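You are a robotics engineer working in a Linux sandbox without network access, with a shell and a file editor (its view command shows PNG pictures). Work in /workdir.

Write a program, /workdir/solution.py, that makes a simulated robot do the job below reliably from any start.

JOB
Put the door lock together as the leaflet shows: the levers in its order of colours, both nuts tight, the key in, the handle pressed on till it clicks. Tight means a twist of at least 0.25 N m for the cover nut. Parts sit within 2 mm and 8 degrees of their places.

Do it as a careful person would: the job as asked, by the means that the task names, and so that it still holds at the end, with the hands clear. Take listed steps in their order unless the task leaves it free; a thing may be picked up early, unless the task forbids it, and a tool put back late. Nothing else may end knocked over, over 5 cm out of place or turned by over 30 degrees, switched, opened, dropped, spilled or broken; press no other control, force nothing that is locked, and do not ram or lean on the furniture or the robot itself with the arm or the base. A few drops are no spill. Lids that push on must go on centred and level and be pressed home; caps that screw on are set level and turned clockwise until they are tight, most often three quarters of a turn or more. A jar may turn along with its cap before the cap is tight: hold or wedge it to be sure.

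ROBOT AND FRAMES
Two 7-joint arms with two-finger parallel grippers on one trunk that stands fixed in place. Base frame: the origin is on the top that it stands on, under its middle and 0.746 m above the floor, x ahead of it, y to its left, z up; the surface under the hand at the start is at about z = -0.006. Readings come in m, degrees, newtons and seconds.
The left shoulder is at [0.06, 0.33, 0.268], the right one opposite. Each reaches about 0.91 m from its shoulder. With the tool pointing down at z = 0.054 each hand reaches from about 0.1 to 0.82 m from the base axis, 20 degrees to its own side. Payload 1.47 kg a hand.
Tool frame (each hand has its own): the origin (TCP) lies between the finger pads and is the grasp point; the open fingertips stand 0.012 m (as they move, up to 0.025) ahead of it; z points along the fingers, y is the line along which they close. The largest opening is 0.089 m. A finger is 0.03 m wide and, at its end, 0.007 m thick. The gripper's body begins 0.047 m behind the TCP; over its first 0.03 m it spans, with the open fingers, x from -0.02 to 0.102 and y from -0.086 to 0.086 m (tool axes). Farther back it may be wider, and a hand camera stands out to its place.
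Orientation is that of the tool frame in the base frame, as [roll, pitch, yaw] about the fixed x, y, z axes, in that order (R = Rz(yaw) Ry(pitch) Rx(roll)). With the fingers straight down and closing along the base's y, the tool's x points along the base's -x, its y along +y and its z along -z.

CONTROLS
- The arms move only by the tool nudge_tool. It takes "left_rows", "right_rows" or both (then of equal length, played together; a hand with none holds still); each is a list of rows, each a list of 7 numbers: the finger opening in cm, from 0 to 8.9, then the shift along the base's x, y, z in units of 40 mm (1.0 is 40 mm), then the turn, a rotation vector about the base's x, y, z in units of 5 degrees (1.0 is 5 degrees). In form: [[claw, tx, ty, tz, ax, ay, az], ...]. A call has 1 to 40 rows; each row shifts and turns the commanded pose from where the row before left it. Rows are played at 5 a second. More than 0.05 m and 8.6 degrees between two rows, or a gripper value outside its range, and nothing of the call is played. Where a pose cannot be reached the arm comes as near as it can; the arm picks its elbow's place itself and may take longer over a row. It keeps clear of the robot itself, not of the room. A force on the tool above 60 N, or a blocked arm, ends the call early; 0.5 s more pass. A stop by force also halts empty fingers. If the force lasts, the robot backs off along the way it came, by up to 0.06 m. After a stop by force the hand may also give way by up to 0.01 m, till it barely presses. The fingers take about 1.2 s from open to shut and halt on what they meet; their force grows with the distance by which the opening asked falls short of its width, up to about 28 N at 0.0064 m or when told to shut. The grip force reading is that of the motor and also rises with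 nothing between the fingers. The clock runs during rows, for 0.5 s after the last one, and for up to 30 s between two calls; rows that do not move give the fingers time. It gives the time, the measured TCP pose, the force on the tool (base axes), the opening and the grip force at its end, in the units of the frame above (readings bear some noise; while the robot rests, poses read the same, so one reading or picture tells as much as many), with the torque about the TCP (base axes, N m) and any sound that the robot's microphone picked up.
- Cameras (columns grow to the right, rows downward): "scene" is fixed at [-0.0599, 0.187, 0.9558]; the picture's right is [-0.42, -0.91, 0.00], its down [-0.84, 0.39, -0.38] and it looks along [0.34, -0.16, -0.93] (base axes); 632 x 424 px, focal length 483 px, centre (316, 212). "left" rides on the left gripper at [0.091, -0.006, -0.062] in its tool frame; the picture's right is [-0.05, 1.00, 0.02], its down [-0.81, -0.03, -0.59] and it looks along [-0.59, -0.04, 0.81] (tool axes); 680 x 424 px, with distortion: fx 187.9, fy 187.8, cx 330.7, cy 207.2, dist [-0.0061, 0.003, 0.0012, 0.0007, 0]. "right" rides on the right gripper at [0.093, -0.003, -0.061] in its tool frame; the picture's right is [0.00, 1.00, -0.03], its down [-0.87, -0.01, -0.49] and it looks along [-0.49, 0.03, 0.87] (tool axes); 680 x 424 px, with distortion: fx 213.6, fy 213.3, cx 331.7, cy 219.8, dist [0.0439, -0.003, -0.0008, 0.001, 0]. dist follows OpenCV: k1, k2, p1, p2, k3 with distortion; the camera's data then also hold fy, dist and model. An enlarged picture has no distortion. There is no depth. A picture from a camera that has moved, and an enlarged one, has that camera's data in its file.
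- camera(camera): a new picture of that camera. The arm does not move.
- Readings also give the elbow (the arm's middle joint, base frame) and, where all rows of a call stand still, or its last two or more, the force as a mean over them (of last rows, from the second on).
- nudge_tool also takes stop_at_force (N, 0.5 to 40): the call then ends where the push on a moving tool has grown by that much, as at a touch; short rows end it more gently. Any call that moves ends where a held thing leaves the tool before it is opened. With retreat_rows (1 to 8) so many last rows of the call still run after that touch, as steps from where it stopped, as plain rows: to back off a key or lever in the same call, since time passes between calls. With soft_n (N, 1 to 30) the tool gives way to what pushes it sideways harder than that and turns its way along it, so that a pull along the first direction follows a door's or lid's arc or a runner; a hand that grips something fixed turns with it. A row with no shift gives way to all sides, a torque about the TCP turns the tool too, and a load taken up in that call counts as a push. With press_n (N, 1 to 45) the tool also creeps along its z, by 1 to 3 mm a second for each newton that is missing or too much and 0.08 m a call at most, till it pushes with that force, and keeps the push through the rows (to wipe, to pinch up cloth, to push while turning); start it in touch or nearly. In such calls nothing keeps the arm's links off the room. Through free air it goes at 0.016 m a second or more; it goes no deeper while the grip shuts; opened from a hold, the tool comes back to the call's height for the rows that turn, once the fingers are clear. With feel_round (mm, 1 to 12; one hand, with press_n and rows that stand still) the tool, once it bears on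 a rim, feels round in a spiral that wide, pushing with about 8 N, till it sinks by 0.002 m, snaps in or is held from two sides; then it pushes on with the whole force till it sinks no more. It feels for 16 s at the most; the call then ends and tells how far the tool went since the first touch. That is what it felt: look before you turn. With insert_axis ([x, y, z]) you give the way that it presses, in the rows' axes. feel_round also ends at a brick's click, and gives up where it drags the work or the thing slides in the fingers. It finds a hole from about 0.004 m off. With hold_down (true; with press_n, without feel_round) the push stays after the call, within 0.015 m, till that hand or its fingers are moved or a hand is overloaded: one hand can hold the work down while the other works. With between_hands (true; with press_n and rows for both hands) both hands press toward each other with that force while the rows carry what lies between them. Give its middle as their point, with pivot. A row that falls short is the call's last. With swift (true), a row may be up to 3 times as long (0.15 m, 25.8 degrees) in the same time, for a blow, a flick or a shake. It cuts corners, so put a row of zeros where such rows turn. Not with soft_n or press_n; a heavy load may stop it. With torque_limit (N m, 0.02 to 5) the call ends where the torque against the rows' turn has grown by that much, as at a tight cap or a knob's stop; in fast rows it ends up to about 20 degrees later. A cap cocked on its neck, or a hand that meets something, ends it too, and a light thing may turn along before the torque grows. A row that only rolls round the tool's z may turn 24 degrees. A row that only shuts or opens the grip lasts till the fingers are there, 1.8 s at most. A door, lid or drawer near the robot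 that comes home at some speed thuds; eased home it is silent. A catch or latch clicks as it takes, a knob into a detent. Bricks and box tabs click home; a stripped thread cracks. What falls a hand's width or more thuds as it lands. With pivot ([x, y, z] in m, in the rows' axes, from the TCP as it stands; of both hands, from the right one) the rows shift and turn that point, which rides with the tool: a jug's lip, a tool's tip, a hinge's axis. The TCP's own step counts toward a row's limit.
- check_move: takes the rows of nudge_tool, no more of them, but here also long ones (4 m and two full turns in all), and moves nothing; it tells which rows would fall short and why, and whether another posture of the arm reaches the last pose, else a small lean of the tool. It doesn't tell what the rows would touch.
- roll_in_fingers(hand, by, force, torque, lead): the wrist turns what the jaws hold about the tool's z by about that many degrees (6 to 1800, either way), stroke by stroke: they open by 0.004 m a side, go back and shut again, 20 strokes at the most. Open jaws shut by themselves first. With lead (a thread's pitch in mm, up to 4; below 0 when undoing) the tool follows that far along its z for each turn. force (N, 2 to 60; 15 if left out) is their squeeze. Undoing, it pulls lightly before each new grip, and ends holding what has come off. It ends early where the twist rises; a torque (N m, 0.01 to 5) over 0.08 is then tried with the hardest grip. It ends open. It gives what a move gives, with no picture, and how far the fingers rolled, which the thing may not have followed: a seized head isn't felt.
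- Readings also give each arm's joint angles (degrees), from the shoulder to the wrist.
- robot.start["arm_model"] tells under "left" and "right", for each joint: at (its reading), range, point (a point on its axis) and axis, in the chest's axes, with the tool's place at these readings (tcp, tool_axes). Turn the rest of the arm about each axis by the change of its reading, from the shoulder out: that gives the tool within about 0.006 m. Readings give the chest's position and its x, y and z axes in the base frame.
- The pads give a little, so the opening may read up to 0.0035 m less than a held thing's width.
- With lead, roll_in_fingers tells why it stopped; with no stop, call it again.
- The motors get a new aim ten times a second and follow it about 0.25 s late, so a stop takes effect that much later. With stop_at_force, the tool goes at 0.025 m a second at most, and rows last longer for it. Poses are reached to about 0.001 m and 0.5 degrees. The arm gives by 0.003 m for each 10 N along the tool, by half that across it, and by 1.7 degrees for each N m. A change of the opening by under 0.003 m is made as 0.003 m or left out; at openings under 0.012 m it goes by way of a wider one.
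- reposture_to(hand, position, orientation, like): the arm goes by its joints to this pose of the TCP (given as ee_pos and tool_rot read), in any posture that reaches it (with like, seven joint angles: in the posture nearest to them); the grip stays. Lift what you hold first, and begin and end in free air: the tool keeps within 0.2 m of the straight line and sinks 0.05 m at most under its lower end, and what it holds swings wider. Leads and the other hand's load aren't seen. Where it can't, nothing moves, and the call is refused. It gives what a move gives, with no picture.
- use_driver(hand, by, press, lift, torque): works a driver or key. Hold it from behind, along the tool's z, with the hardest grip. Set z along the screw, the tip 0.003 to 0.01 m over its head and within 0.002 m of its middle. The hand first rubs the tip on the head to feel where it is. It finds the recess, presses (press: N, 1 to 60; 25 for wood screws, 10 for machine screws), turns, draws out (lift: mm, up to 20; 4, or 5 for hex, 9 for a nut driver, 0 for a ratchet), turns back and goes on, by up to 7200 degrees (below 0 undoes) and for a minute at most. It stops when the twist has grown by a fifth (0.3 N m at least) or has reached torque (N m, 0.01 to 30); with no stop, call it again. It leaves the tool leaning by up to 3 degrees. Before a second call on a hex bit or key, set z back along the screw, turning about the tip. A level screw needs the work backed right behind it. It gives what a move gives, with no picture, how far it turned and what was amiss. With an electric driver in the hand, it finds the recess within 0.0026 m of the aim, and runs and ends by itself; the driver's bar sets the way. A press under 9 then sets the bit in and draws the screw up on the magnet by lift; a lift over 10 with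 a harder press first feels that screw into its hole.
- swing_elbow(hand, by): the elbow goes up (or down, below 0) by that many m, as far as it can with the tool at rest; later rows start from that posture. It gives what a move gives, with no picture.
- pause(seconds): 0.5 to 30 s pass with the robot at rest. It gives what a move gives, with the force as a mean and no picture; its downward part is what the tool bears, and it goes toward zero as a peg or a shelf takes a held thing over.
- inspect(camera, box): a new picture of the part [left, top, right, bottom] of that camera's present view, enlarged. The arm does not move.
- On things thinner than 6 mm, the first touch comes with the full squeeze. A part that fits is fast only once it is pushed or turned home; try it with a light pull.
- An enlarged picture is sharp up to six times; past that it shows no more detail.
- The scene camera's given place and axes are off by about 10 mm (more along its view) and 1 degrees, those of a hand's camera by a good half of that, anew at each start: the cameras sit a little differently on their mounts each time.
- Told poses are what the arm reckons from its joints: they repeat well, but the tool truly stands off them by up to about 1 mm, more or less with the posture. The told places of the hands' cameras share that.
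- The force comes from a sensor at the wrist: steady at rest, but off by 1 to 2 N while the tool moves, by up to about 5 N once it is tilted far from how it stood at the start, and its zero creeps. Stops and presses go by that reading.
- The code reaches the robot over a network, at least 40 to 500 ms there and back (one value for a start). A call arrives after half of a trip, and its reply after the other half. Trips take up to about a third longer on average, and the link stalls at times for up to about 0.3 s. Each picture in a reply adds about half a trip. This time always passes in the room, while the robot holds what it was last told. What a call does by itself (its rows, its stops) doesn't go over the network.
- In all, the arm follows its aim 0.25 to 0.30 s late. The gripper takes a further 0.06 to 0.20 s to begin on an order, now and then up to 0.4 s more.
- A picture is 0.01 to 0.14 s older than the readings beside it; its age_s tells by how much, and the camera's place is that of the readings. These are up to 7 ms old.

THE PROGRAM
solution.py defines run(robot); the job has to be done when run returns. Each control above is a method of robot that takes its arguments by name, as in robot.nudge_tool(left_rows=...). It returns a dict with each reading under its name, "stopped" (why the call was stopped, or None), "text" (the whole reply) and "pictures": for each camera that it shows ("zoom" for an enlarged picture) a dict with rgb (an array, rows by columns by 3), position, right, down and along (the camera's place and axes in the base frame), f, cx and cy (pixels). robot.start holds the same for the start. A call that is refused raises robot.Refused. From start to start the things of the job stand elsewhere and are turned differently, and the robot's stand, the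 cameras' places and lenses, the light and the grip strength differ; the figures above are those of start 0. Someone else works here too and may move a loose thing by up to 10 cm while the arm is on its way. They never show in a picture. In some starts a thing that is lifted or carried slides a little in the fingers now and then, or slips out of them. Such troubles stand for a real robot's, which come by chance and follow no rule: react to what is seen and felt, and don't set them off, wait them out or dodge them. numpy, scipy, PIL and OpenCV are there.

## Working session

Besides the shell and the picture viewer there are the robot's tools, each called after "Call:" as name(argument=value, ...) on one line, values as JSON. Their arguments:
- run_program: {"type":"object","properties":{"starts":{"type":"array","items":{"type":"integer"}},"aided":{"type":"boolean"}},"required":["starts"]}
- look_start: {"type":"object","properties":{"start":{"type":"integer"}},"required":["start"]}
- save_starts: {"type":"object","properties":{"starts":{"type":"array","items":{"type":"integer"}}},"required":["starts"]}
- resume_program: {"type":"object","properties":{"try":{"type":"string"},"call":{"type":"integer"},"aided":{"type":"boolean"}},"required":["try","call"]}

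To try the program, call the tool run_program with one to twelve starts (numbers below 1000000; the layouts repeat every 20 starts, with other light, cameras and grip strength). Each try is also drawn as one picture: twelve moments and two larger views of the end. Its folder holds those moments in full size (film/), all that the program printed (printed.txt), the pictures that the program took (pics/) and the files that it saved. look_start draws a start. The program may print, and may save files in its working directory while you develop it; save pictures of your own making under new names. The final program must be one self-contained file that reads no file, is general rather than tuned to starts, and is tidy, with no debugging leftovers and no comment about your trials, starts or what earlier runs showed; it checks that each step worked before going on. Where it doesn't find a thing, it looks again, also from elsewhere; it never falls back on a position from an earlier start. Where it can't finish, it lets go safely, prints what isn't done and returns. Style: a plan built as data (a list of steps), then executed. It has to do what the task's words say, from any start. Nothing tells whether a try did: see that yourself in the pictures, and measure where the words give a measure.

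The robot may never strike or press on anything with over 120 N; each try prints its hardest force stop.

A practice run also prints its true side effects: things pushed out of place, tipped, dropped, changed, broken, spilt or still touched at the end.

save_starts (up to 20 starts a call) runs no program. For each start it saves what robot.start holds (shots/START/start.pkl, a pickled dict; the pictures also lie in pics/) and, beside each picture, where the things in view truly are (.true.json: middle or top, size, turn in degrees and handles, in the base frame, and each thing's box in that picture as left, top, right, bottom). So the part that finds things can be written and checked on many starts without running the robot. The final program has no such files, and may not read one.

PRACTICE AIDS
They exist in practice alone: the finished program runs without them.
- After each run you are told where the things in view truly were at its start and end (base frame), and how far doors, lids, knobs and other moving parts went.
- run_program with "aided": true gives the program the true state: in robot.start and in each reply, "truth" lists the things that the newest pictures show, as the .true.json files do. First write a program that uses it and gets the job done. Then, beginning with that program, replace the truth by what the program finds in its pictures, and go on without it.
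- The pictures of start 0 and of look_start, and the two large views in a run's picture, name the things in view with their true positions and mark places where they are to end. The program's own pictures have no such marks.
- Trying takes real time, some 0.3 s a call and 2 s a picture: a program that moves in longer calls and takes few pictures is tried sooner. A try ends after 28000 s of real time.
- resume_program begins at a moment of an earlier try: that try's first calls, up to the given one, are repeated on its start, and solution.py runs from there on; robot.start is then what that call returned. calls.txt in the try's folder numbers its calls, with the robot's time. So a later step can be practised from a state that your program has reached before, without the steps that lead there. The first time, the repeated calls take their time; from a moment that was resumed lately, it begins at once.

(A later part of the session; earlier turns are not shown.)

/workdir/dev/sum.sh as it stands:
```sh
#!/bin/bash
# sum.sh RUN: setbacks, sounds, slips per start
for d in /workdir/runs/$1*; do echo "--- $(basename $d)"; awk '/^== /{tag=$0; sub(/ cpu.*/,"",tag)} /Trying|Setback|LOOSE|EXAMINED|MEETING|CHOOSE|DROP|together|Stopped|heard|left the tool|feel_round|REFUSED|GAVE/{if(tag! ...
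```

```bash
cd /workdir && dev/sum.sh 065 150 | head -150
```

```text
--- 065_start141
   EXAMINED/RUMMAGED spring at [ 367. -310.] -> 0.70 [ 384.4 -298.    18.9] up [-0.    1.   -0.03] low 21.8 v43 105s
== set_in spring call 128
   LOOSE spring [-230.41 -141.17   12.72    0.01    0.08   17.02]
   CHOOSE right [ 0.  0. -2.  0.  0. 90.] lean -20 w 27.6 cost 10  room 4.8 at [ 384. -298.   19.   -0.    0.   91.] v63 4s
== press_home handle call 894
   #909 t1506 l nudge [327.   55.3 105.4] g0.0 F [-1.6  7.5 23. ] {'stop_at_force': 15} heard: snap
PRINT The lock is together.
--- 065_start143
== set_in third lever call 228
   #245 t368 r repos [278.7  41.9 135.8] g0.0 F [ 0.2 -0.3  0.1] [ 58.   0.   1. 133.  -0.  47.  26.] cl112  stopped (right hand): the held thing left
PRINT Setback: the right arm was stopped: stopped (right hand): the held thing left the tool; the commanded pose is now the measured one.
   EXAMINED third lever at [274.  71.  10.] -> 0.65 [274.3  71.5  19.3] up [-0.37 -0.05  0.93] low 6.3 v100 9s
   LOOSE third lever [-53.45 -28.87  14.83  -9.78  20.34  36.88]
   CHOOSE right [ -1.  -0.  -0. -34.  -0. 177.] lean 0.0 w 23.7 cost 21 SPARE room 1.5 at [266.  92.  27.  11.  21. -67.] v101 9s
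   MEETING 43.6 28 [array([-0.64,  0.12, -0.76]), array([-0.21, -0.61, -0.76])] gap 51 6s
== set_in fourth lever call 300
   #315 t499 l repos [351.8  65.2 128.7] g0.0 F [-0.5 -1.4 -0.1] [-42.  -6.  -0. 141.   0.  44. -16.] cl125  stopped (left hand): the held thing left 
PRINT Setback: the left arm was stopped: stopped (left hand): the held thing left the tool; the commanded pose is now the measured one.
   EXAMINED fourth lever at [301. 125.   9.] -> 0.74 [301.  125.4   6.2] up [ 0.08 -0.28  0.96] low -0.5 v123 7s
   LOOSE fourth lever [-97.03  19.09 -11.12 -16.18   8.99 -87.61]
   CHOOSE right [ 22.   2.  -4.   9.  16. -89.] lean 0.0 w 61.0 cost 12 SPARE room 14.7 at [323. 121.   3.   4. -24. 164.] v124 7s
PRINT Setback: the fingers met something beside the fourth lever.
   EXAMINED fourth lever at [301. 125.   2.] -> 0.77 [300.7 125.    5.2] up [ 0.06 -0.25  0.97] low -0.8 v132 8s
   LOOSE fourth lever [-96.73  18.93 -11.86 -14.33   8.01 -86.91]
   CHOOSE right [ 23.  -3.  -2.  10.  12. -74.] lean 0.0 w 62.0 cost 13 SPARE room 7.1 at [323. 120.   2.   3. -21. 166.] v133 7s
   #359 t606 r nudge [300.3 130.7  32.7] g0.0 F [ 0.4 -0.4  1. ]  stopped in row 1 (right hand): the held thing left the tool; the commanded pose is n
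PRINT Setback: the fingers missed the fourth lever.
   EXAMINED fourth lever at [296. 124.   2.] -> 0.80 [296.4 123.9   4.2] up [ 0.04 -0.19  0.98] low -0.7 v141 8s
   LOOSE fourth lever [-95.1   15.1  -12.37 -10.78   6.45 -85.45]
   CHOOSE right [  -5.   -9.   -4.    3.   14. -134.] lean 0.0 w 27.9 cost 24 SPARE room 6.6 at [319. 120.   2.   2. -17. 168.] v142 7s
PRINT Setback: the fourth lever is not where it should be.
   EXAMINED fourth lever at [374. 104.   1.] -> 0.87 [374.  103.1   0.9] up [ 0. -0.  1.] low -0.8 v150 5s
   LOOSE fourth lever [-97.21  95.33 -14.79  -0.12   0.12 -81.68]
   CHOOSE right [ 23.   0.   0.   0.   0. -90.] lean 0 w 61.0 cost 0 SPARE room 7.4 at [397. 100.  -1.   0.  -0. 173.] v151 3s
   MEETING inf 1s
PRINT Setback: the fourth lever has to be gripped anew.
   EXAMINED fourth lever at [381.  24.   2.] -> 0.83 [381.   24.5   0.4] up [-0.  0.  1.] low -1.4 v161 7s
   LOOSE fourth lever [   2.23  105.36  -15.38    0.15    0.05 -168.15]
   CHOOSE left [41.  0.  0.  0.  0.  0.] lean 1 w 25.0 cost 22  room 0.7 at [379.   2.  -1.  -0.   0.  86.] v162 4s
   #438 t787 l repos [278.6   3.2 131.6] g0.0 F [-0.3 -0.3  0. ] [-76.  -6.  19. 141.   4.  46.  33.] cl125  stopped (left hand): the held thing left 
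PRINT Setback: the left arm was stopped: stopped (left hand): the held thing left the tool; the commanded pose is now the measured one.
   EXAMINED fourth lever at [253.   9.  10.] -> 0.52 [253.3  10.   15.9] up [-0. -0. -1.] low 14.2 v171 9s
   EXAMINED fourth lever at [308. -14.  26.] -> 0.34 [311.9 -12.5  11.6] up [ 0. -0. -1.] low 9.9 v174 9s
   EXAMINED fourth lever at [278. -28.   2.] -> 0.28 [278.3 -25.4  17.3] up [-0. -0. -1.] low 15.6 v177 9s
   EXAMINED/RUMMAGED fourth lever at [279.  12.] -> 0.48 [326.9   1.1  53.6] up [-0.01 -0.98 -0.21] low 40.5 v183 127s
   LOOSE fourth lever [   5.56  -18.22    2.71 -179.96    0.48    0.25]
   CHOOSE right [  -5.  -10.    3.   69. -166.    0.] lean 0.0 w 27.8 cost 24 SPARE room -1.5 at [ 260.   32.   17. -108.  144.   -0.] v184 11s
PRINT Setback: the fourth lever is not where it should be.
   EXAMINED fourth lever at [254.   9.  10.] -> 0.52 [253.3   9.9  15.4] up [ 0. -0. -1.] low 13.8 v191 9s
   EXAMINED fourth lever at [342.  36.  10.] -> 0.33 [336.8  48.2   7.3] up [ 0.  0. -1.] low 5.6 v194 8s
   EXAMINED fourth lever at [274.   9.   2.] -> 0.51 [254.1  10.   14.8] up [-0.  0. -1.] low 13.1 v197 9s
   EXAMINED/RUMMAGED fourth lever at [253.  10.] -> 0.49 [288.5  97.9  13.3] up [-0.01  0.96 -0.27] low 0.3 v203 122s
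   LOOSE fourth lever [   5.65  -18.46    2.25 -179.96   -0.36    0.24]
   CHOOSE right [  -5.  -10.    3.   69. -166.    0.] lean 0.0 w 27.8 cost 24 SPARE room -2.0 at [ 259.   32.   17. -109.  143.   -0.] v204 11s
PRINT Setback: the fourth lever is not where it should be.
   EXAMINED fourth lever at [253.   9.  10.] -> 0.53 [253.2  10.   16.1] up [-0. -0. -1.] low 14.4 v211 9s
   EXAMINED fourth lever at [324. -17.  26.] -> 0.30 [310.  -12.3   7.2] up [ 0.01  0.15 -0.99] low 3.6 v214 9s
   EXAMINED fourth lever at [239. -15.   2.] -> 0.75 [253.9   9.5  14. ] up [-0.   -0.42 -0.91] low 7.2 v217 9s
   LOOSE fourth lever [   5.85  -18.47    0.75 -155.18   -0.59    0.45]
   CHOOSE right [  3.  -0.   3.  -0. 180.   0.] lean -20 w 24.3 cost 10 SPARE room -0.3 at [259.  32.  15. -99. 129. -28.] v218 12s
   #562 t1183 r nudge [249.3  33.9  56. ] g0.0 F [ 0.4 -0.1  0.3]  stopped in row 3 (right hand): the held thing left the tool; the commanded pose is 
PRINT Setback: the right hand did not get there: stopped in row 3 (right hand): the held thing left the tool; the commanded pose is now the measured o
   EXAMINED fourth lever at [274.   1.  10.] -> 0.52 [273.5   2.   15.5] up [-0. -0. -1.] low 13.7 v226 9s
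   EXAMINED fourth lever at [329. -23.  18.] -> 0.36 [331.8 -21.4  11.4] up [ 0.  0. -1.] low 9.7 v229 9s
   EXAMINED fourth lever at [342. -26.  26.] -> 0.33 [331.3 -21.8  14.5] up [ 0.  0. -1.] low 12.9 v232 9s
   EXAMINED/RUMMAGED fourth lever at [254.  10.] -> 0.56 [342.9 -32.3  14.2] up [-0.02  0.97 -0.24] low 0.9 v238 126s
   LOOSE fourth lever [ 67.72  77.67   0.39  -0.28 140.79 110.05]
   CHOOSE right [ 23.   3.   2. -79. -80. -61.] lean 0.0 w 60.4 cost 11 SPARE room 2.4 at [335. -54.  15.  87.  66.  50.] v239 6s
PRINT Setback: the fourth lever is not where it should be.
   EXAMINED fourth lever at [270.   2.  10.] -> 0.72 [273.8   1.5  14.2] up [-0.   -0.42 -0.91] low 7.3 v247 8s
   LOOSE fourth lever [   8.15    3.23    0.88 -154.9     0.54    0.14]
   CHOOSE right [  20.   -0.    3.   -0. -180.    0.] lean 0.0 w 24.6 cost 20 SPARE room -1.8 at [280.  24.  15. -98. 130. -29.] v248 10s
PRINT Setback: the hand met something over the fourth lever.
   LOOSE fourth lever [   7.91    4.19    0.9  -154.92    0.67    0.13]
   CHOOSE right [  20.   -0.    3.   -0. -180.    0.] lean 0.0 w 24.6 cost 20 SPARE room -1.7 at [281.  24.  15. -98. 130. -29.] v249 10s
PRINT Setback: the fingers missed the fourth lever.
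   EXAMINED case at [314.  11.  20.] -> 0.53 [314.4  11.7  20.4] up [0. 0. 1.] low 0.0 v257 7s
   EXAMINED fourth lever at [280.   1.  10.] -> 0.51 [280.4   1.9  12.3] up [ 0. -0. -1.] low 10.5 v264 9s
   EXAMINED fourth lever at [351. -26.  17.] -> 0.31 [337.8 -21.6  16.6] up [ 0.  0. -1.] low 15.0 v267 9s
   EXAMINED fourth lever at [333. -20.  34.] -> 0.32 [337.4 -21.7  17.4] up [ 0.  0. -1.] low 15.7 v270 7s
   EXAMINED/RUMMAGED fourth lever at [278.   3.] -> 0.38 [355.  -31.7  32.1] up [-0.19  0.93 -0.3 ] low 14.4 v276 126s
   LOOSE fourth lever [  5.57 -18.63  -1.43 179.97   1.3   -0.05]
   EXAMINED case at [314.  12.  20.] -> 0.58 [314.4  12.5  20.1] up [ 0. -0.  1.] low -0.1 v284 7s
   EXAMINED fourth lever at [280.   2.  10.] -> 0.54 [279.4   2.4  14.8] up [ 0. -0. -1.] low 13.2 v291 8s
   EXAMINED fourth lever at [353. -30.   2.] -> 0.29 [336.5 -22.9  16.9] up [ 0.17  0.26 -0.95] low 7.9 v294 9s
   EXAMINED fourth lever at [337. -13.  26.] -> 0.32 [337.5 -21.5  11.2] up [ 0.  0. -1.] low 9.5 v297 7s
   EXAMINED/RUMMAGED fourth lever at [280.   3.] -> 0.40 [351.6 -31.6  29.5] up [ 0.21  0.93 -0.31] low 12.9 v303 127s
   CHOOSE left [ -5. -10.   3. -69. 166.  -0.] lean 0.0 w 27.8 cost 24 SPARE room -2.4 at [ 285.   24.   16. -109.  143.   -0.] v304 12s
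PRINT Setback: the fourth lever is not where it should be.
   EXAMINED fourth lever at [281.   2.  10.] -> 0.54 [280.3   2.2  12.6] up [ 0.  0. -1.] low 10.9 v311 9s
   EXAMINED fourth lever at [352. -25.  18.] -> 0.32 [338.6 -20.6   9.5] up [-0.  0. -1.] low 7.8 v314 8s
   EXAMINED fourth lever at [266. -21.  26.] -> 0.76 [280.1   1.9  13.8] up [ 0.   -0.41 -0.91] low 7.3 v317 9s
   LOOSE fourth lever [   6.51  -19.25    0.18 -156.05   -1.07   -0.02]
   CHOOSE right [  3.  -0.   3.  -0. 180.   0.] lean 1 w 24.3 cost 22 SPARE room 0.2 at [286.  24.  15. -99. 130. -28.] v318 10s
PRINT Setback: the fingers met something beside the fourth lever.
   EXAMINED case at [316.  11.  20.] -> 0.53 [316.2  11.2  20.2] up [0. 0. 1.] low -0.1 v326 7s
   EXAMINED fourth lever at [277.   2.  10.] -> 0.62 [276.5   3.   10.7] up [ 0. -0. -1.] low 9.0 v333 7s
   LOOSE fourth lever [   5.42  -24.36   -2.76 -180.     -0.17    0.15]
   EXAMINED case at [316.  12.  20.] -> 0.58 [316.1  12.   20.2] up [ 0. -0.  1.] low 0.1 v341 7s
   EXAMINED fourth lever at [277.   3.  10.] -> 0.68 [277.1   3.    8.7] up [ 0. -0. -1.] low 7.0 v348 7s
   CHOOSE right [ 38.   2.   3.  23. 178.  -0.] lean 0.0 w 26.6 cost 27 SPARE room -3.4 at [ 283.   25.   10.  108. -144.    0.] v349 12s
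PRINT Setback: the fingers met something beside the fourth lever.
   EXAMINED case at [316.  11.  20.] -> 0.54 [316.   11.2  20.1] up [0. 0. 1.] low -0.2 v357 7s
   EXAMINED fourth lever at [269. -24.   2.] -> 0.69 [277.1   2.7   8.7] up [ 0. -0. -1.] low 6.9 v364 8s
   LOOSE fourth lever [   5.52  -23.44   -4.72 -179.97    0.17   -0.17]
   EXAMINED case at [317.  12.  20.] -> 0.56 [316.6  12.   19.8] up [-0.  0.  1.] low -0.4 v372 7s
   EXAMINED fourth lever at [277.   2.   9.] -> 0.69 [277.    2.6   8.7] up [ 0. -0. -1.] low 7.0 v379 7s
   CHOOSE left [  3.  -0.   3.  -0. 180.   0.] lean -45 w 24.3 cost 14 SPARE room -2.8 at [ 283.   25.   10.  108. -144.    0.] v380 11s
PRINT Setback: the hand met something over the fourth lever.
PRINT Stopped: 16 attempts to put the fourth lever in failed. Not done: put the fourth lever in, put the spacer on, put the cover on, put the first nu
--- 065_start144
== set_in latch bolt call 51
PRINT Setback: the latch bolt is not where it should be.
   EXAMINED latch bolt at [512.  60.   5.] -> 0.66 [511.9  59.8   5.5] up [-0.  0.  1.] low 1.3 v44 5s
== set_in first lever call 192
   #208 t344 r nudge [210.3 256.1 120. ] g0.0 F [0.3 0.1 0. ]  stopped in row 4 (right hand): the held thing left the tool; the commanded pose is now 
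PRINT Setback: the right hand did not get there: stopped in row 4 (right hand): the held thing left the tool; the commanded pose is now the measured o
   EXAMINED first lever at [214. 238.  12.] -> 0.91 [214.6 237.5  11.3] up [0. 0. 1.] low 15.1 v92 6s
   LOOSE first lever [-203.93  -60.1     8.08    0.09   -0.14 -170.98]
   CHOOSE right [42.  0.  0.  0.  0.  0.] lean 0 w 25.3 cost 0  room 20.0 at [220. 215.  10.   0.  -0. 103.] v93 2s
   #246 t423 r nudge [300.7 -27.3  26.8] g24.0 F [0.  2.7 2. ] {'press_n': 5, 'insert_axis': [0, 0, -1], 'feel_round': 3} the right tool went since th
== set_in second lever call 252
   #276 t464 r nudge [300.9 -26.9  29.3] g24.0 F [-0.1  0.2  0.1] {'press_n': 5, 'insert_axis': [0, 0, -1], 'feel_round': 3} the right tool went since
== set_in third lever call 282
   #296 t493 r repos [301.3 -21.7 125.5] g0.0 F [-0.4  0.2 -0.2] [ 34.  -7.  18. 142.   3.  43. -43.] cl34  heard: thud stopped (right hand): the held
PRINT Setback: the right arm was stopped: stopped (right hand): the held thing left the tool; the commanded pose is now the measured one.
   EXAMINED third lever at [275. -11.   4.] -> 0.67 [274.9 -11.2   2.7] up [ 0. -0.  1.] low 6.4 v124 9s
   LOOSE third lever [  2.75 -24.97  -6.02  -0.04  -0.16   1.68]
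   CHOOSE left [ 42.   0.   0.   0.   0. 180.] lean -45 w 25.3 cost 14  room -3.0 at [273.  12.   1.  -0.  -0. -86.] v125 10s
PRINT Setback: the hand met something over the third lever.
   LOOSE third lever [  2.26 -25.67  -5.94  -0.04  -0.16   1.71]
   CHOOSE left [ 42.   0.   0.   0.   0. 180.] lean -45 w 25.3 cost 14  room -2.8 at [272.  12.   1.  -0.  -0. -85.] v126 11s
PRINT Setback: the fingers met something beside the third lever.
   EXAMINED case at [310.   7.  15.] -> 0.49 [310.5   6.8  15.7] up [-0.  0.  1.] low 0.8 v134 8s
   EXAMINED third lever at [275. -12.   4.] -> 0.64 [275.8 -11.1   2.8] up [ 0. -0.  1.] low 6.6 v153 9s
   LOOSE third lever [  2.39 -24.5   -6.2   -0.03  -0.23   1.41]
   EXAMINED case at [310.   8.  14.] -> 0.50 [310.4   6.9  15.3] up [-0.  0.  1.] low 0.4 v161 8s
   EXAMINED third lever at [276. -13.   4.] -> 0.72 [276.3 -12.3   2.8] up [ 0. -0.  1.] low 6.6 v172 9s
   CHOOSE left [ 42.   0.   0.   0.   0. 180.] lean -45 w 25.3 cost 14  room -3.3 at [274.  11.   1.  -0.   0. -85.] v173 19s
PRINT Setback: the hand met something over the third lever.
   LOOSE third lever [  3.04 -24.28  -5.84  -0.04  -0.09   1.  ]
   CHOOSE left [ 42.   0.   0.   0.   0. 180.] lean -45 w 25.3 cost 14  room -3.2 at [274.  11.   1.  -0.  -0. -85.] v174 20s
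PRINT Setback: the fingers met something beside the third lever.
   EXAMINED case at [311.   7.  15.] -> 0.52 [312.2   6.7  15.3] up [-0. -0.  1.] low 0.4 v182 8s
   EXAMINED third lever at [278. -13.   4.] -> 0.67 [278.4 -12.5   2.7] up [ 0. -0.  1.] low 6.6 v189 9s
   LOOSE third lever [  3.51 -23.68  -5.87  -0.01  -0.11   1.13]
   EXAMINED case at [311.   8.  14.] -> 0.49 [312.2   6.9  15.4] up [-0. -0.  1.] low 0.6 v197 8s
   EXAMINED third lever at [278. -14.   4.] -> 0.67 [278.6 -13.6   3.4] up [-0. -0.  1.] low 7.2 v212 9s
   CHOOSE left [ 16.  -0.   0.  -0.  -0. 180.] lean 0.0 w 24.9 cost 20 SPARE room -3.7 at [276.   9.   2.   0.   0. -84.] v213 18s
```

```bash
cd /workdir; dev/sum.sh 065_start158 170 | head -50; dev/sum.sh 065_start145 170; dev/sum.sh 065_start160 170
```

```text
--- 065_start158
== set_in latch bolt call 44
   #71 t146 l nudge [188.1  -8.9  40.6] g30.0 F [-0.3  0.7  0.6] {'press_n': 5, 'insert_axis': [0, 0, -1], 'feel_round': 3} the left tool went since the first touch: [-0.
== set_in follower call 77
PRINT Setback: the follower is not where it should be.
   EXAMINED follower at [ 60. 169.  12.] -> 0.67 [ 59.5 168.1  10.3] up [-0.   -0.01  1.  ] low -2.5 v48 2s
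== set_in spring call 121
   #154 t302 l nudge [189.8  19.5  45.7] g27.3 F [-0.3  0.   0.3] {'press_n': 5, 'insert_axis': [0, 0, -1], 'feel_round': 3} the left tool went since the first touch: [0.
== set_in dead bolt call 168
PRINT Setback: the dead bolt sits askew in the fingers.
   EXAMINED dead bolt at [415.  48.  10.] -> 0.73 [414.9  47.5   8.8] up [0.01 0.   1.  ] low -1.8 v92 19s
   LOOSE dead bolt [-35.69 265.12  -3.43   0.25  -0.49   9.92]
   CHOOSE left [ 17.   0.   6.   0.   0. -90.] lean 0 w 33.1 cost 0  room 20.0 at [417.  28.  -1.  -0.  -1. -84.] v93 1s
PRINT Setback: the dead bolt sits askew in the fingers.
   EXAMINED dead bolt at [414.  49.  11.] -> 0.72 [414.9  48.2   9.3] up [0. 0. 1.] low -1.1 v108 18s
   LOOSE dead bolt [-35.46 264.69  -3.05   0.22  -0.24   9.45]
   CHOOSE left [14.  0.  9.  0.  0.  0.] lean 0 w 28.8 cost 0 SPARE room 17.3 at [417.  28.  -0.  -0.  -0. -84.] v109 2s
   MEETING inf 1s
PRINT Setback: the dead bolt has to be gripped anew.
   EXAMINED dead bolt at [358.  39.  11.] -> 0.79 [358.7  37.7   8.8] up [ 0. -0.  1.] low -1.4 v118 15s
   LOOSE dead bolt [-21.19 206.99  -3.68  -0.04  -0.04   2.8 ]
   CHOOSE left [17.  0.  6.  0.  0. 90.] lean 0 w 33.1 cost 0  room 20.0 at [358.  18.  -1.  -0.   0. -91.] v119 1s
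== set_in second nut call 681
PRINT Setback: the right arm finds no free way.
PRINT Stopped: 16 attempts to put the second nut on failed. Not done: put the second nut on, tighten the second nut, put the key in, stand the key upright, put the spindl
--- 065_start145
== set_in follower call 76
   #80 REFUSED the robot refused reposture_to: it found no way there; nothing moved
   #82 REFUSED the robot refused reposture_to: it found no way there; nothing moved
   #96 t174 r repos [319.3 144.5 150.1] g0.0 F [ 1.8 -2.   0.2] [ 35.  14.  22. 118.  18.  41. -73.] cl78  heard: thud stopped (right hand): the held thing left the tool;
PRINT Setback: the right arm was stopped: stopped (right hand): the held thing left the tool; the commanded pose is now the measured one.
   EXAMINED follower at [331. 103.  28.] -> 0.27 [342.7  98.7  25.9] up [-0.  0.  1.] low 21.8 v49 13s
   EXAMINED follower at [288. 157.  -1.] -> 0.71 [287.8 157.9  -0.8] up [ 0.98 -0.21  0.  ] low -0.2 v52 11s
   LOOSE follower [-45.9  -40.18   6.24  -3.22 -90.26  15.53]
   CHOOSE right [ -4.   9.   6. 121. -13. 121.] lean 0 w 33.7 cost 0 SPARE room 9.2 at [282. 145.   1. -69. -64. -55.] v53 4s
   MEETING 34.6 -20 [array([-0.67,  0.73, -0.11]), array([-0.67, -0.73, -0.11])] gap 14 4s
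== set_in dead bolt call 206
PRINT Setback: the dead bolt is not where it should be.
   EXAMINED dead bolt at [458. 180.   2.] -> 0.82 [458.7 179.4   2.5] up [-0.  0.  1.] low 1.0 v87 2s
== set_in second lever call 279
PRINT Setback: the second lever is not where it should be.
   EXAMINED second lever at [332. 251.   8.] -> 0.80 [331.6 250.8   7.7] up [ 0. -0.  1.] low 14.4 v114 3s
== straighten key call 883
   CHOOSE left [ 0.  0. 51.  0.  0. 90.] lean 0 w 4.5 cost 0  room 15.3 at [288.  32.  -6.   5.  -4. -90.] v239 0s
   CHOOSE left [ 0.  0. 51.  0.  0. 90.] lean 0 w 4.5 cost 0  room 15.4 at [288.  32.  -6.   3.  -3. -89.] v243 1s
== press_home handle call 1004
   #1018 t1630 l nudge [333.9  84.5 102.7] g0.0 F [-2.1  3.3 23.6] {'stop_at_force': 15} heard: snap
PRINT The lock is together.
--- 065_start160
== set_in fourth lever call 254
   #281 t492 r nudge [264.3 -44.9  33.9] g23.1 F [-0.5  3.7  5.4] {'press_n': 5, 'insert_axis': [0, 0, -1], 'feel_round': 3} the right tool went since the first touch: [0
== tighten first nut call 369
   #382 REFUSED the robot refused reposture_to: it found no way there; nothing moved
== straighten key call 744
   CHOOSE left [ 0.  0. 51.  0.  0. 90.] lean 0 w 4.5 cost 0  room 15.2 at [240. -44.  -3.   6.  -3. -50.] v198 0s
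   CHOOSE left [ 0.  0. 51.  0.  0. 90.] lean 0 w 4.5 cost 0  room 15.0 at [240. -44.  -3.   4.  -2. -49.] v202 1s
== set_in handle call 837
   #853 t1493 l nudge [ 428.5 -258.7  115.5] g0.0 F [-0.1  0.1 -1.1]  stopped in row 6 (left hand): the held thing left the tool; the commanded pose is now the measured o
PRINT Setback: the left hand did not get there: stopped in row 6 (left hand): the held thing left the tool; the commanded pose is now the measured one.
   EXAMINED handle at [ 436. -221.   41.] -> 0.63 [ 436.1 -220.8   40.8] up [-0. -0.  1.] low 19.5 v241 14s
   LOOSE handle [359.56 -40.65 -15.42   0.04   0.1  -50.74]
   CHOOSE left [-12.   0.  30.   0.   0.   0.] lean 0 w 17.5 cost 0  room 20.0 at [ 427. -268.   14.    0.    0. -101.] v242 1s
== press_home handle call 900
   #914 t1617 l nudge [233.7  27.7 106.1] g0.0 F [-4.9  8.4 25.7] {'stop_at_force': 15} heard: snap
PRINT The lock is together.
```

```bash
cd /workdir && sed -n 45,110p src/35_drawings.py; sed -n 1,13p src/35_drawings.py; grep -n "^def " dev/ld.py
```

```text
def draw_case():
    walls = [(-72.5, -50.3), (69.94, -50.3), (69.94, -47.6), (-69.8, -47.6), (-69.8, 47.6), (69.94, 47.6),
             (69.94, 50.3), (-72.5, 50.3)]
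    shape = box(-72.5, 72.5, -50.3, 50.3, 0, FLOOR) + prism(walls, FLOOR, RIM, skip=(1, 5))
    for *outline, top in ((69.94, 72.5, -50.3, -26.98, RIM), (69.94, 72.5, 3.61, 19.53, RIM),
                          (69.94, 72.5, 42.46, 50.3, RIM), (-5.43, 3.92, 31.2, 35.0, 12.12),
                          (-5.43, 3.92, 42.37, 46.3, 12.12), (22.95, 27.04, 19.54, 32.58, 20.62),
                          (30.16, 53.25, 16.7, 19.9, 12.47), (30.16, 53.25, 32.5, 34.9, 12.47),
                          (30.16, 53.25, 19.9, 32.5, 8.42)):
        shape += box(*outline, FLOOR, top, 0.33)
    shape += turned([(12.79, FLOOR), (12.79, 8.32), (10.77, 8.32), (9.63, 7.11), (9.63, FLOOR)], *HUB)
    shape += turned([(6.76, FLOOR), (6.76, 6.87), (5.29, 6.87), (3.33, 5.05), (3.33, FLOOR)], *KEYWAY)
    shape += turned([(2.92, FLOOR), (2.92, 22.39), (1.75, 24.44)], *PIVOT)
    shape += turned([(1.92, FLOOR), (1.92, 15.16), (0.97, 17.12)], -42.51, 30.02)
    for stud in STUDS:
        shape += turned([(4.26, FLOOR), (4.26, RIM), (2.93, RIM), (2.93, 37.78), (1.95, 39.45)], *stud)
    return shape


def draw_latch():
    head = [(0, -10.25), (6.76, -10.25), (6.76, -13.24), (12.47, -13.24), (12.47, -10.25), (18.06, -10.25),
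            (29.63, 8.0), (29.63, 10.25), (12.47, 10.25), (12.47, 13.24), (6.76, 13.24), (6.76, 10.25), (0, 10.25)]
    return (prism(head, 0, 18.8, radius=0.4) + box(-117.6, 0, 5.04, 10.25, 0, 7.5, 0.3)
            + box(-117.6, -112.35, -5.6, 5.04, 0, 12.3, 0.3))


def draw_dead_bolt():
    tail = [(-72.5, -9.61), (-44.68, -9.61), (-41.74, -5.82), (-28.03, -5.82), (-25.16, -11.53), (0, -11.53),
            (0, 11.51), (-72.5, 11.51)]
    return (box(0, 33.5, -14.56, 14.56, 0, 19.1, 1.2) + prism(tail, 0, 3.45, [rectangle(-65.42, -47.76, -3.5, 3.5)])
            + turned([(2.25, 3.45), (2.25, 16.5), (1.17, 19.55)], *STUMP))


def draw_follower():
    hole = marking(rectangle(-4.15, 4.15, -4.15, 4.15), 0)
    return (turned([(8.23, 0), (9.16, 1.07), (9.16, 23.68), (8.23, 24.75)]) + hole.moved(pose(z=24.75))
            + hole.moved(DOWN) + box(-3.78, 3.78, 8.5, 25.1, 6.2, 12.45, 1.0).weighted(2))


def draw_spring():
    turns = np.linspace(0, 10, 420)
    x = np.interp(turns, (0, 1.2, 8.8, 10), (-12.3, -11.26, 11.26, 12.3))
    coil = tube(np.c_[x, 4.8 * np.cos(2 * np.pi * turns), 4.8 * np.sin(2 * np.pi * turns)], 0.8).moved(rotation(0, 250))
    return coil + solid([disc(4.5)], -12, 12).moved(rotation(1, 90))


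def draw_lever():
    """The belly and the gate differ from lever to lever, and are left out."""
    outline = [(-7.6, -6.7), (-2.8, -11.5), (13.53, -12.45), (20.25, -9.5), (34, -9.5), (40.8, -12.45),
               (51.2, -12.45), (53.15, 0), (51.2, 12.45), (-2.8, 11.5), (-7.6, 6.7)]
    holes = [rectangle(27, 33.5, -5.2, 4.45), rectangle(37.2, 44.7, -3.45, 3.45), disc(3.7, n=12)]
    return (prism(outline, 0, LEVER_THICKNESS, holes, skip=(2, 3, 4, 12, 18))
            + marking(rectangle(7.28, 24.7, -8.53, 10.85), LEVER_THICKNESS).weighted(0.5))


def draw_spacer():
    return turned([(7.78, 0.37), (7.78, 5.23), (7.41, 5.6), (3.83, 5.6), (3.24, 5.0), (3.24, 0.59)])


def draw_cover():
    x, y = KEYWAY
    keyhole = [*disc(3.77, x, y, 12)[np.r_[10:12, 0:9]], (x - 2.16, -45.8), (x + 2.16, -45.8)]
    holes = [disc(10.0, *HUB, 36), keyhole] + [disc(3.5, *stud, 14) for stud in STUDS]
    return (prism(rectangle(-72.5, 72.5, -50.3, 50.3), 0, LID - RIM, holes)
            + box(-8.63, 24.0, -13.38, 1.75, LID - RIM, 12.1, 0.6))

# ---------------------------------------------------------------- the hand and the lock's parts, at nominal size

FLOOR, RIM, LID = 2.73, 24.57, 27.5
HUB, PIVOT, KEYWAY = (-50.23, 7.74), (-9.57, -11.64), (17.5, -34.3)
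STUDS = (-17.32, 23.23), (55.32, -37.83)
STUMP = (-21.23, 0.0)
LEVER_THICKNESS = 2.75
THREAD = 6.3
STAND_TOP, HANDLE_TOP, SPRING_RADIUS = 20.7, 53.65, 5.65
LEAFLET_SLOPE = rotation(0, 60)
LEAFLET_LABELS = (103.6, 240.3), (173.9, 240.3), (-178.6, 147.9), (-108.4, 147.9)


5:def unpack(d):
7:def load(n,s=None):
9:def draw(shape,T,v,k=1,gam=1,im=None):
17:def survey(s):
30:def rectv(v,F,xr,yr,k=3,gam=.7):
34:def tpose(t,z=None): return pose(t['centre'][0]*1000,t['centre'][1]*1000,t['foot_top_z'][0]*1000 if z is None else z,t['yaw'])
35:def show(D,ids,out='a.png',cols=3,scale=1,gam=.7,plain=False):
42:def showv(D,ids,out='a.png',cols=3,scale=1,gam=.7):
47:def ck(run,tag): return pickle.loads(pickle.load(open(glob.glob('/workdir/runs/%s*/ck.pkl'%run)[0],'rb'))[tag])
48:def showm(L,out='a.png',cols=3,scale=.75,gam=.7):
58:def bench_at(run,tag):
64:def fmt(P,R,n=6): return ' '.join('%.2f(%d,%d,%d t%d)'%(f.score,*apply(f.pose,P.shape.middle),tilt_of(f.pose)) for f in R[:n])
```

```bash
cd /workdir; wc -l src/*
```

```text
    87 src/10_geometry.py
    83 src/20_kinematics.py
   181 src/30_shapes.py
   163 src/35_drawings.py
   163 src/40_vision.py
   106 src/45_search.py
   129 src/50_room.py
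   224 src/55_arm.py
   272 src/60_parts.py
   373 src/65_bench.py
   369 src/70_steps.py
    82 src/71_fingertips.py
    91 src/72_both_hands.py
   107 src/75_nuts.py
    84 src/80_plan.py
  2514 total
```

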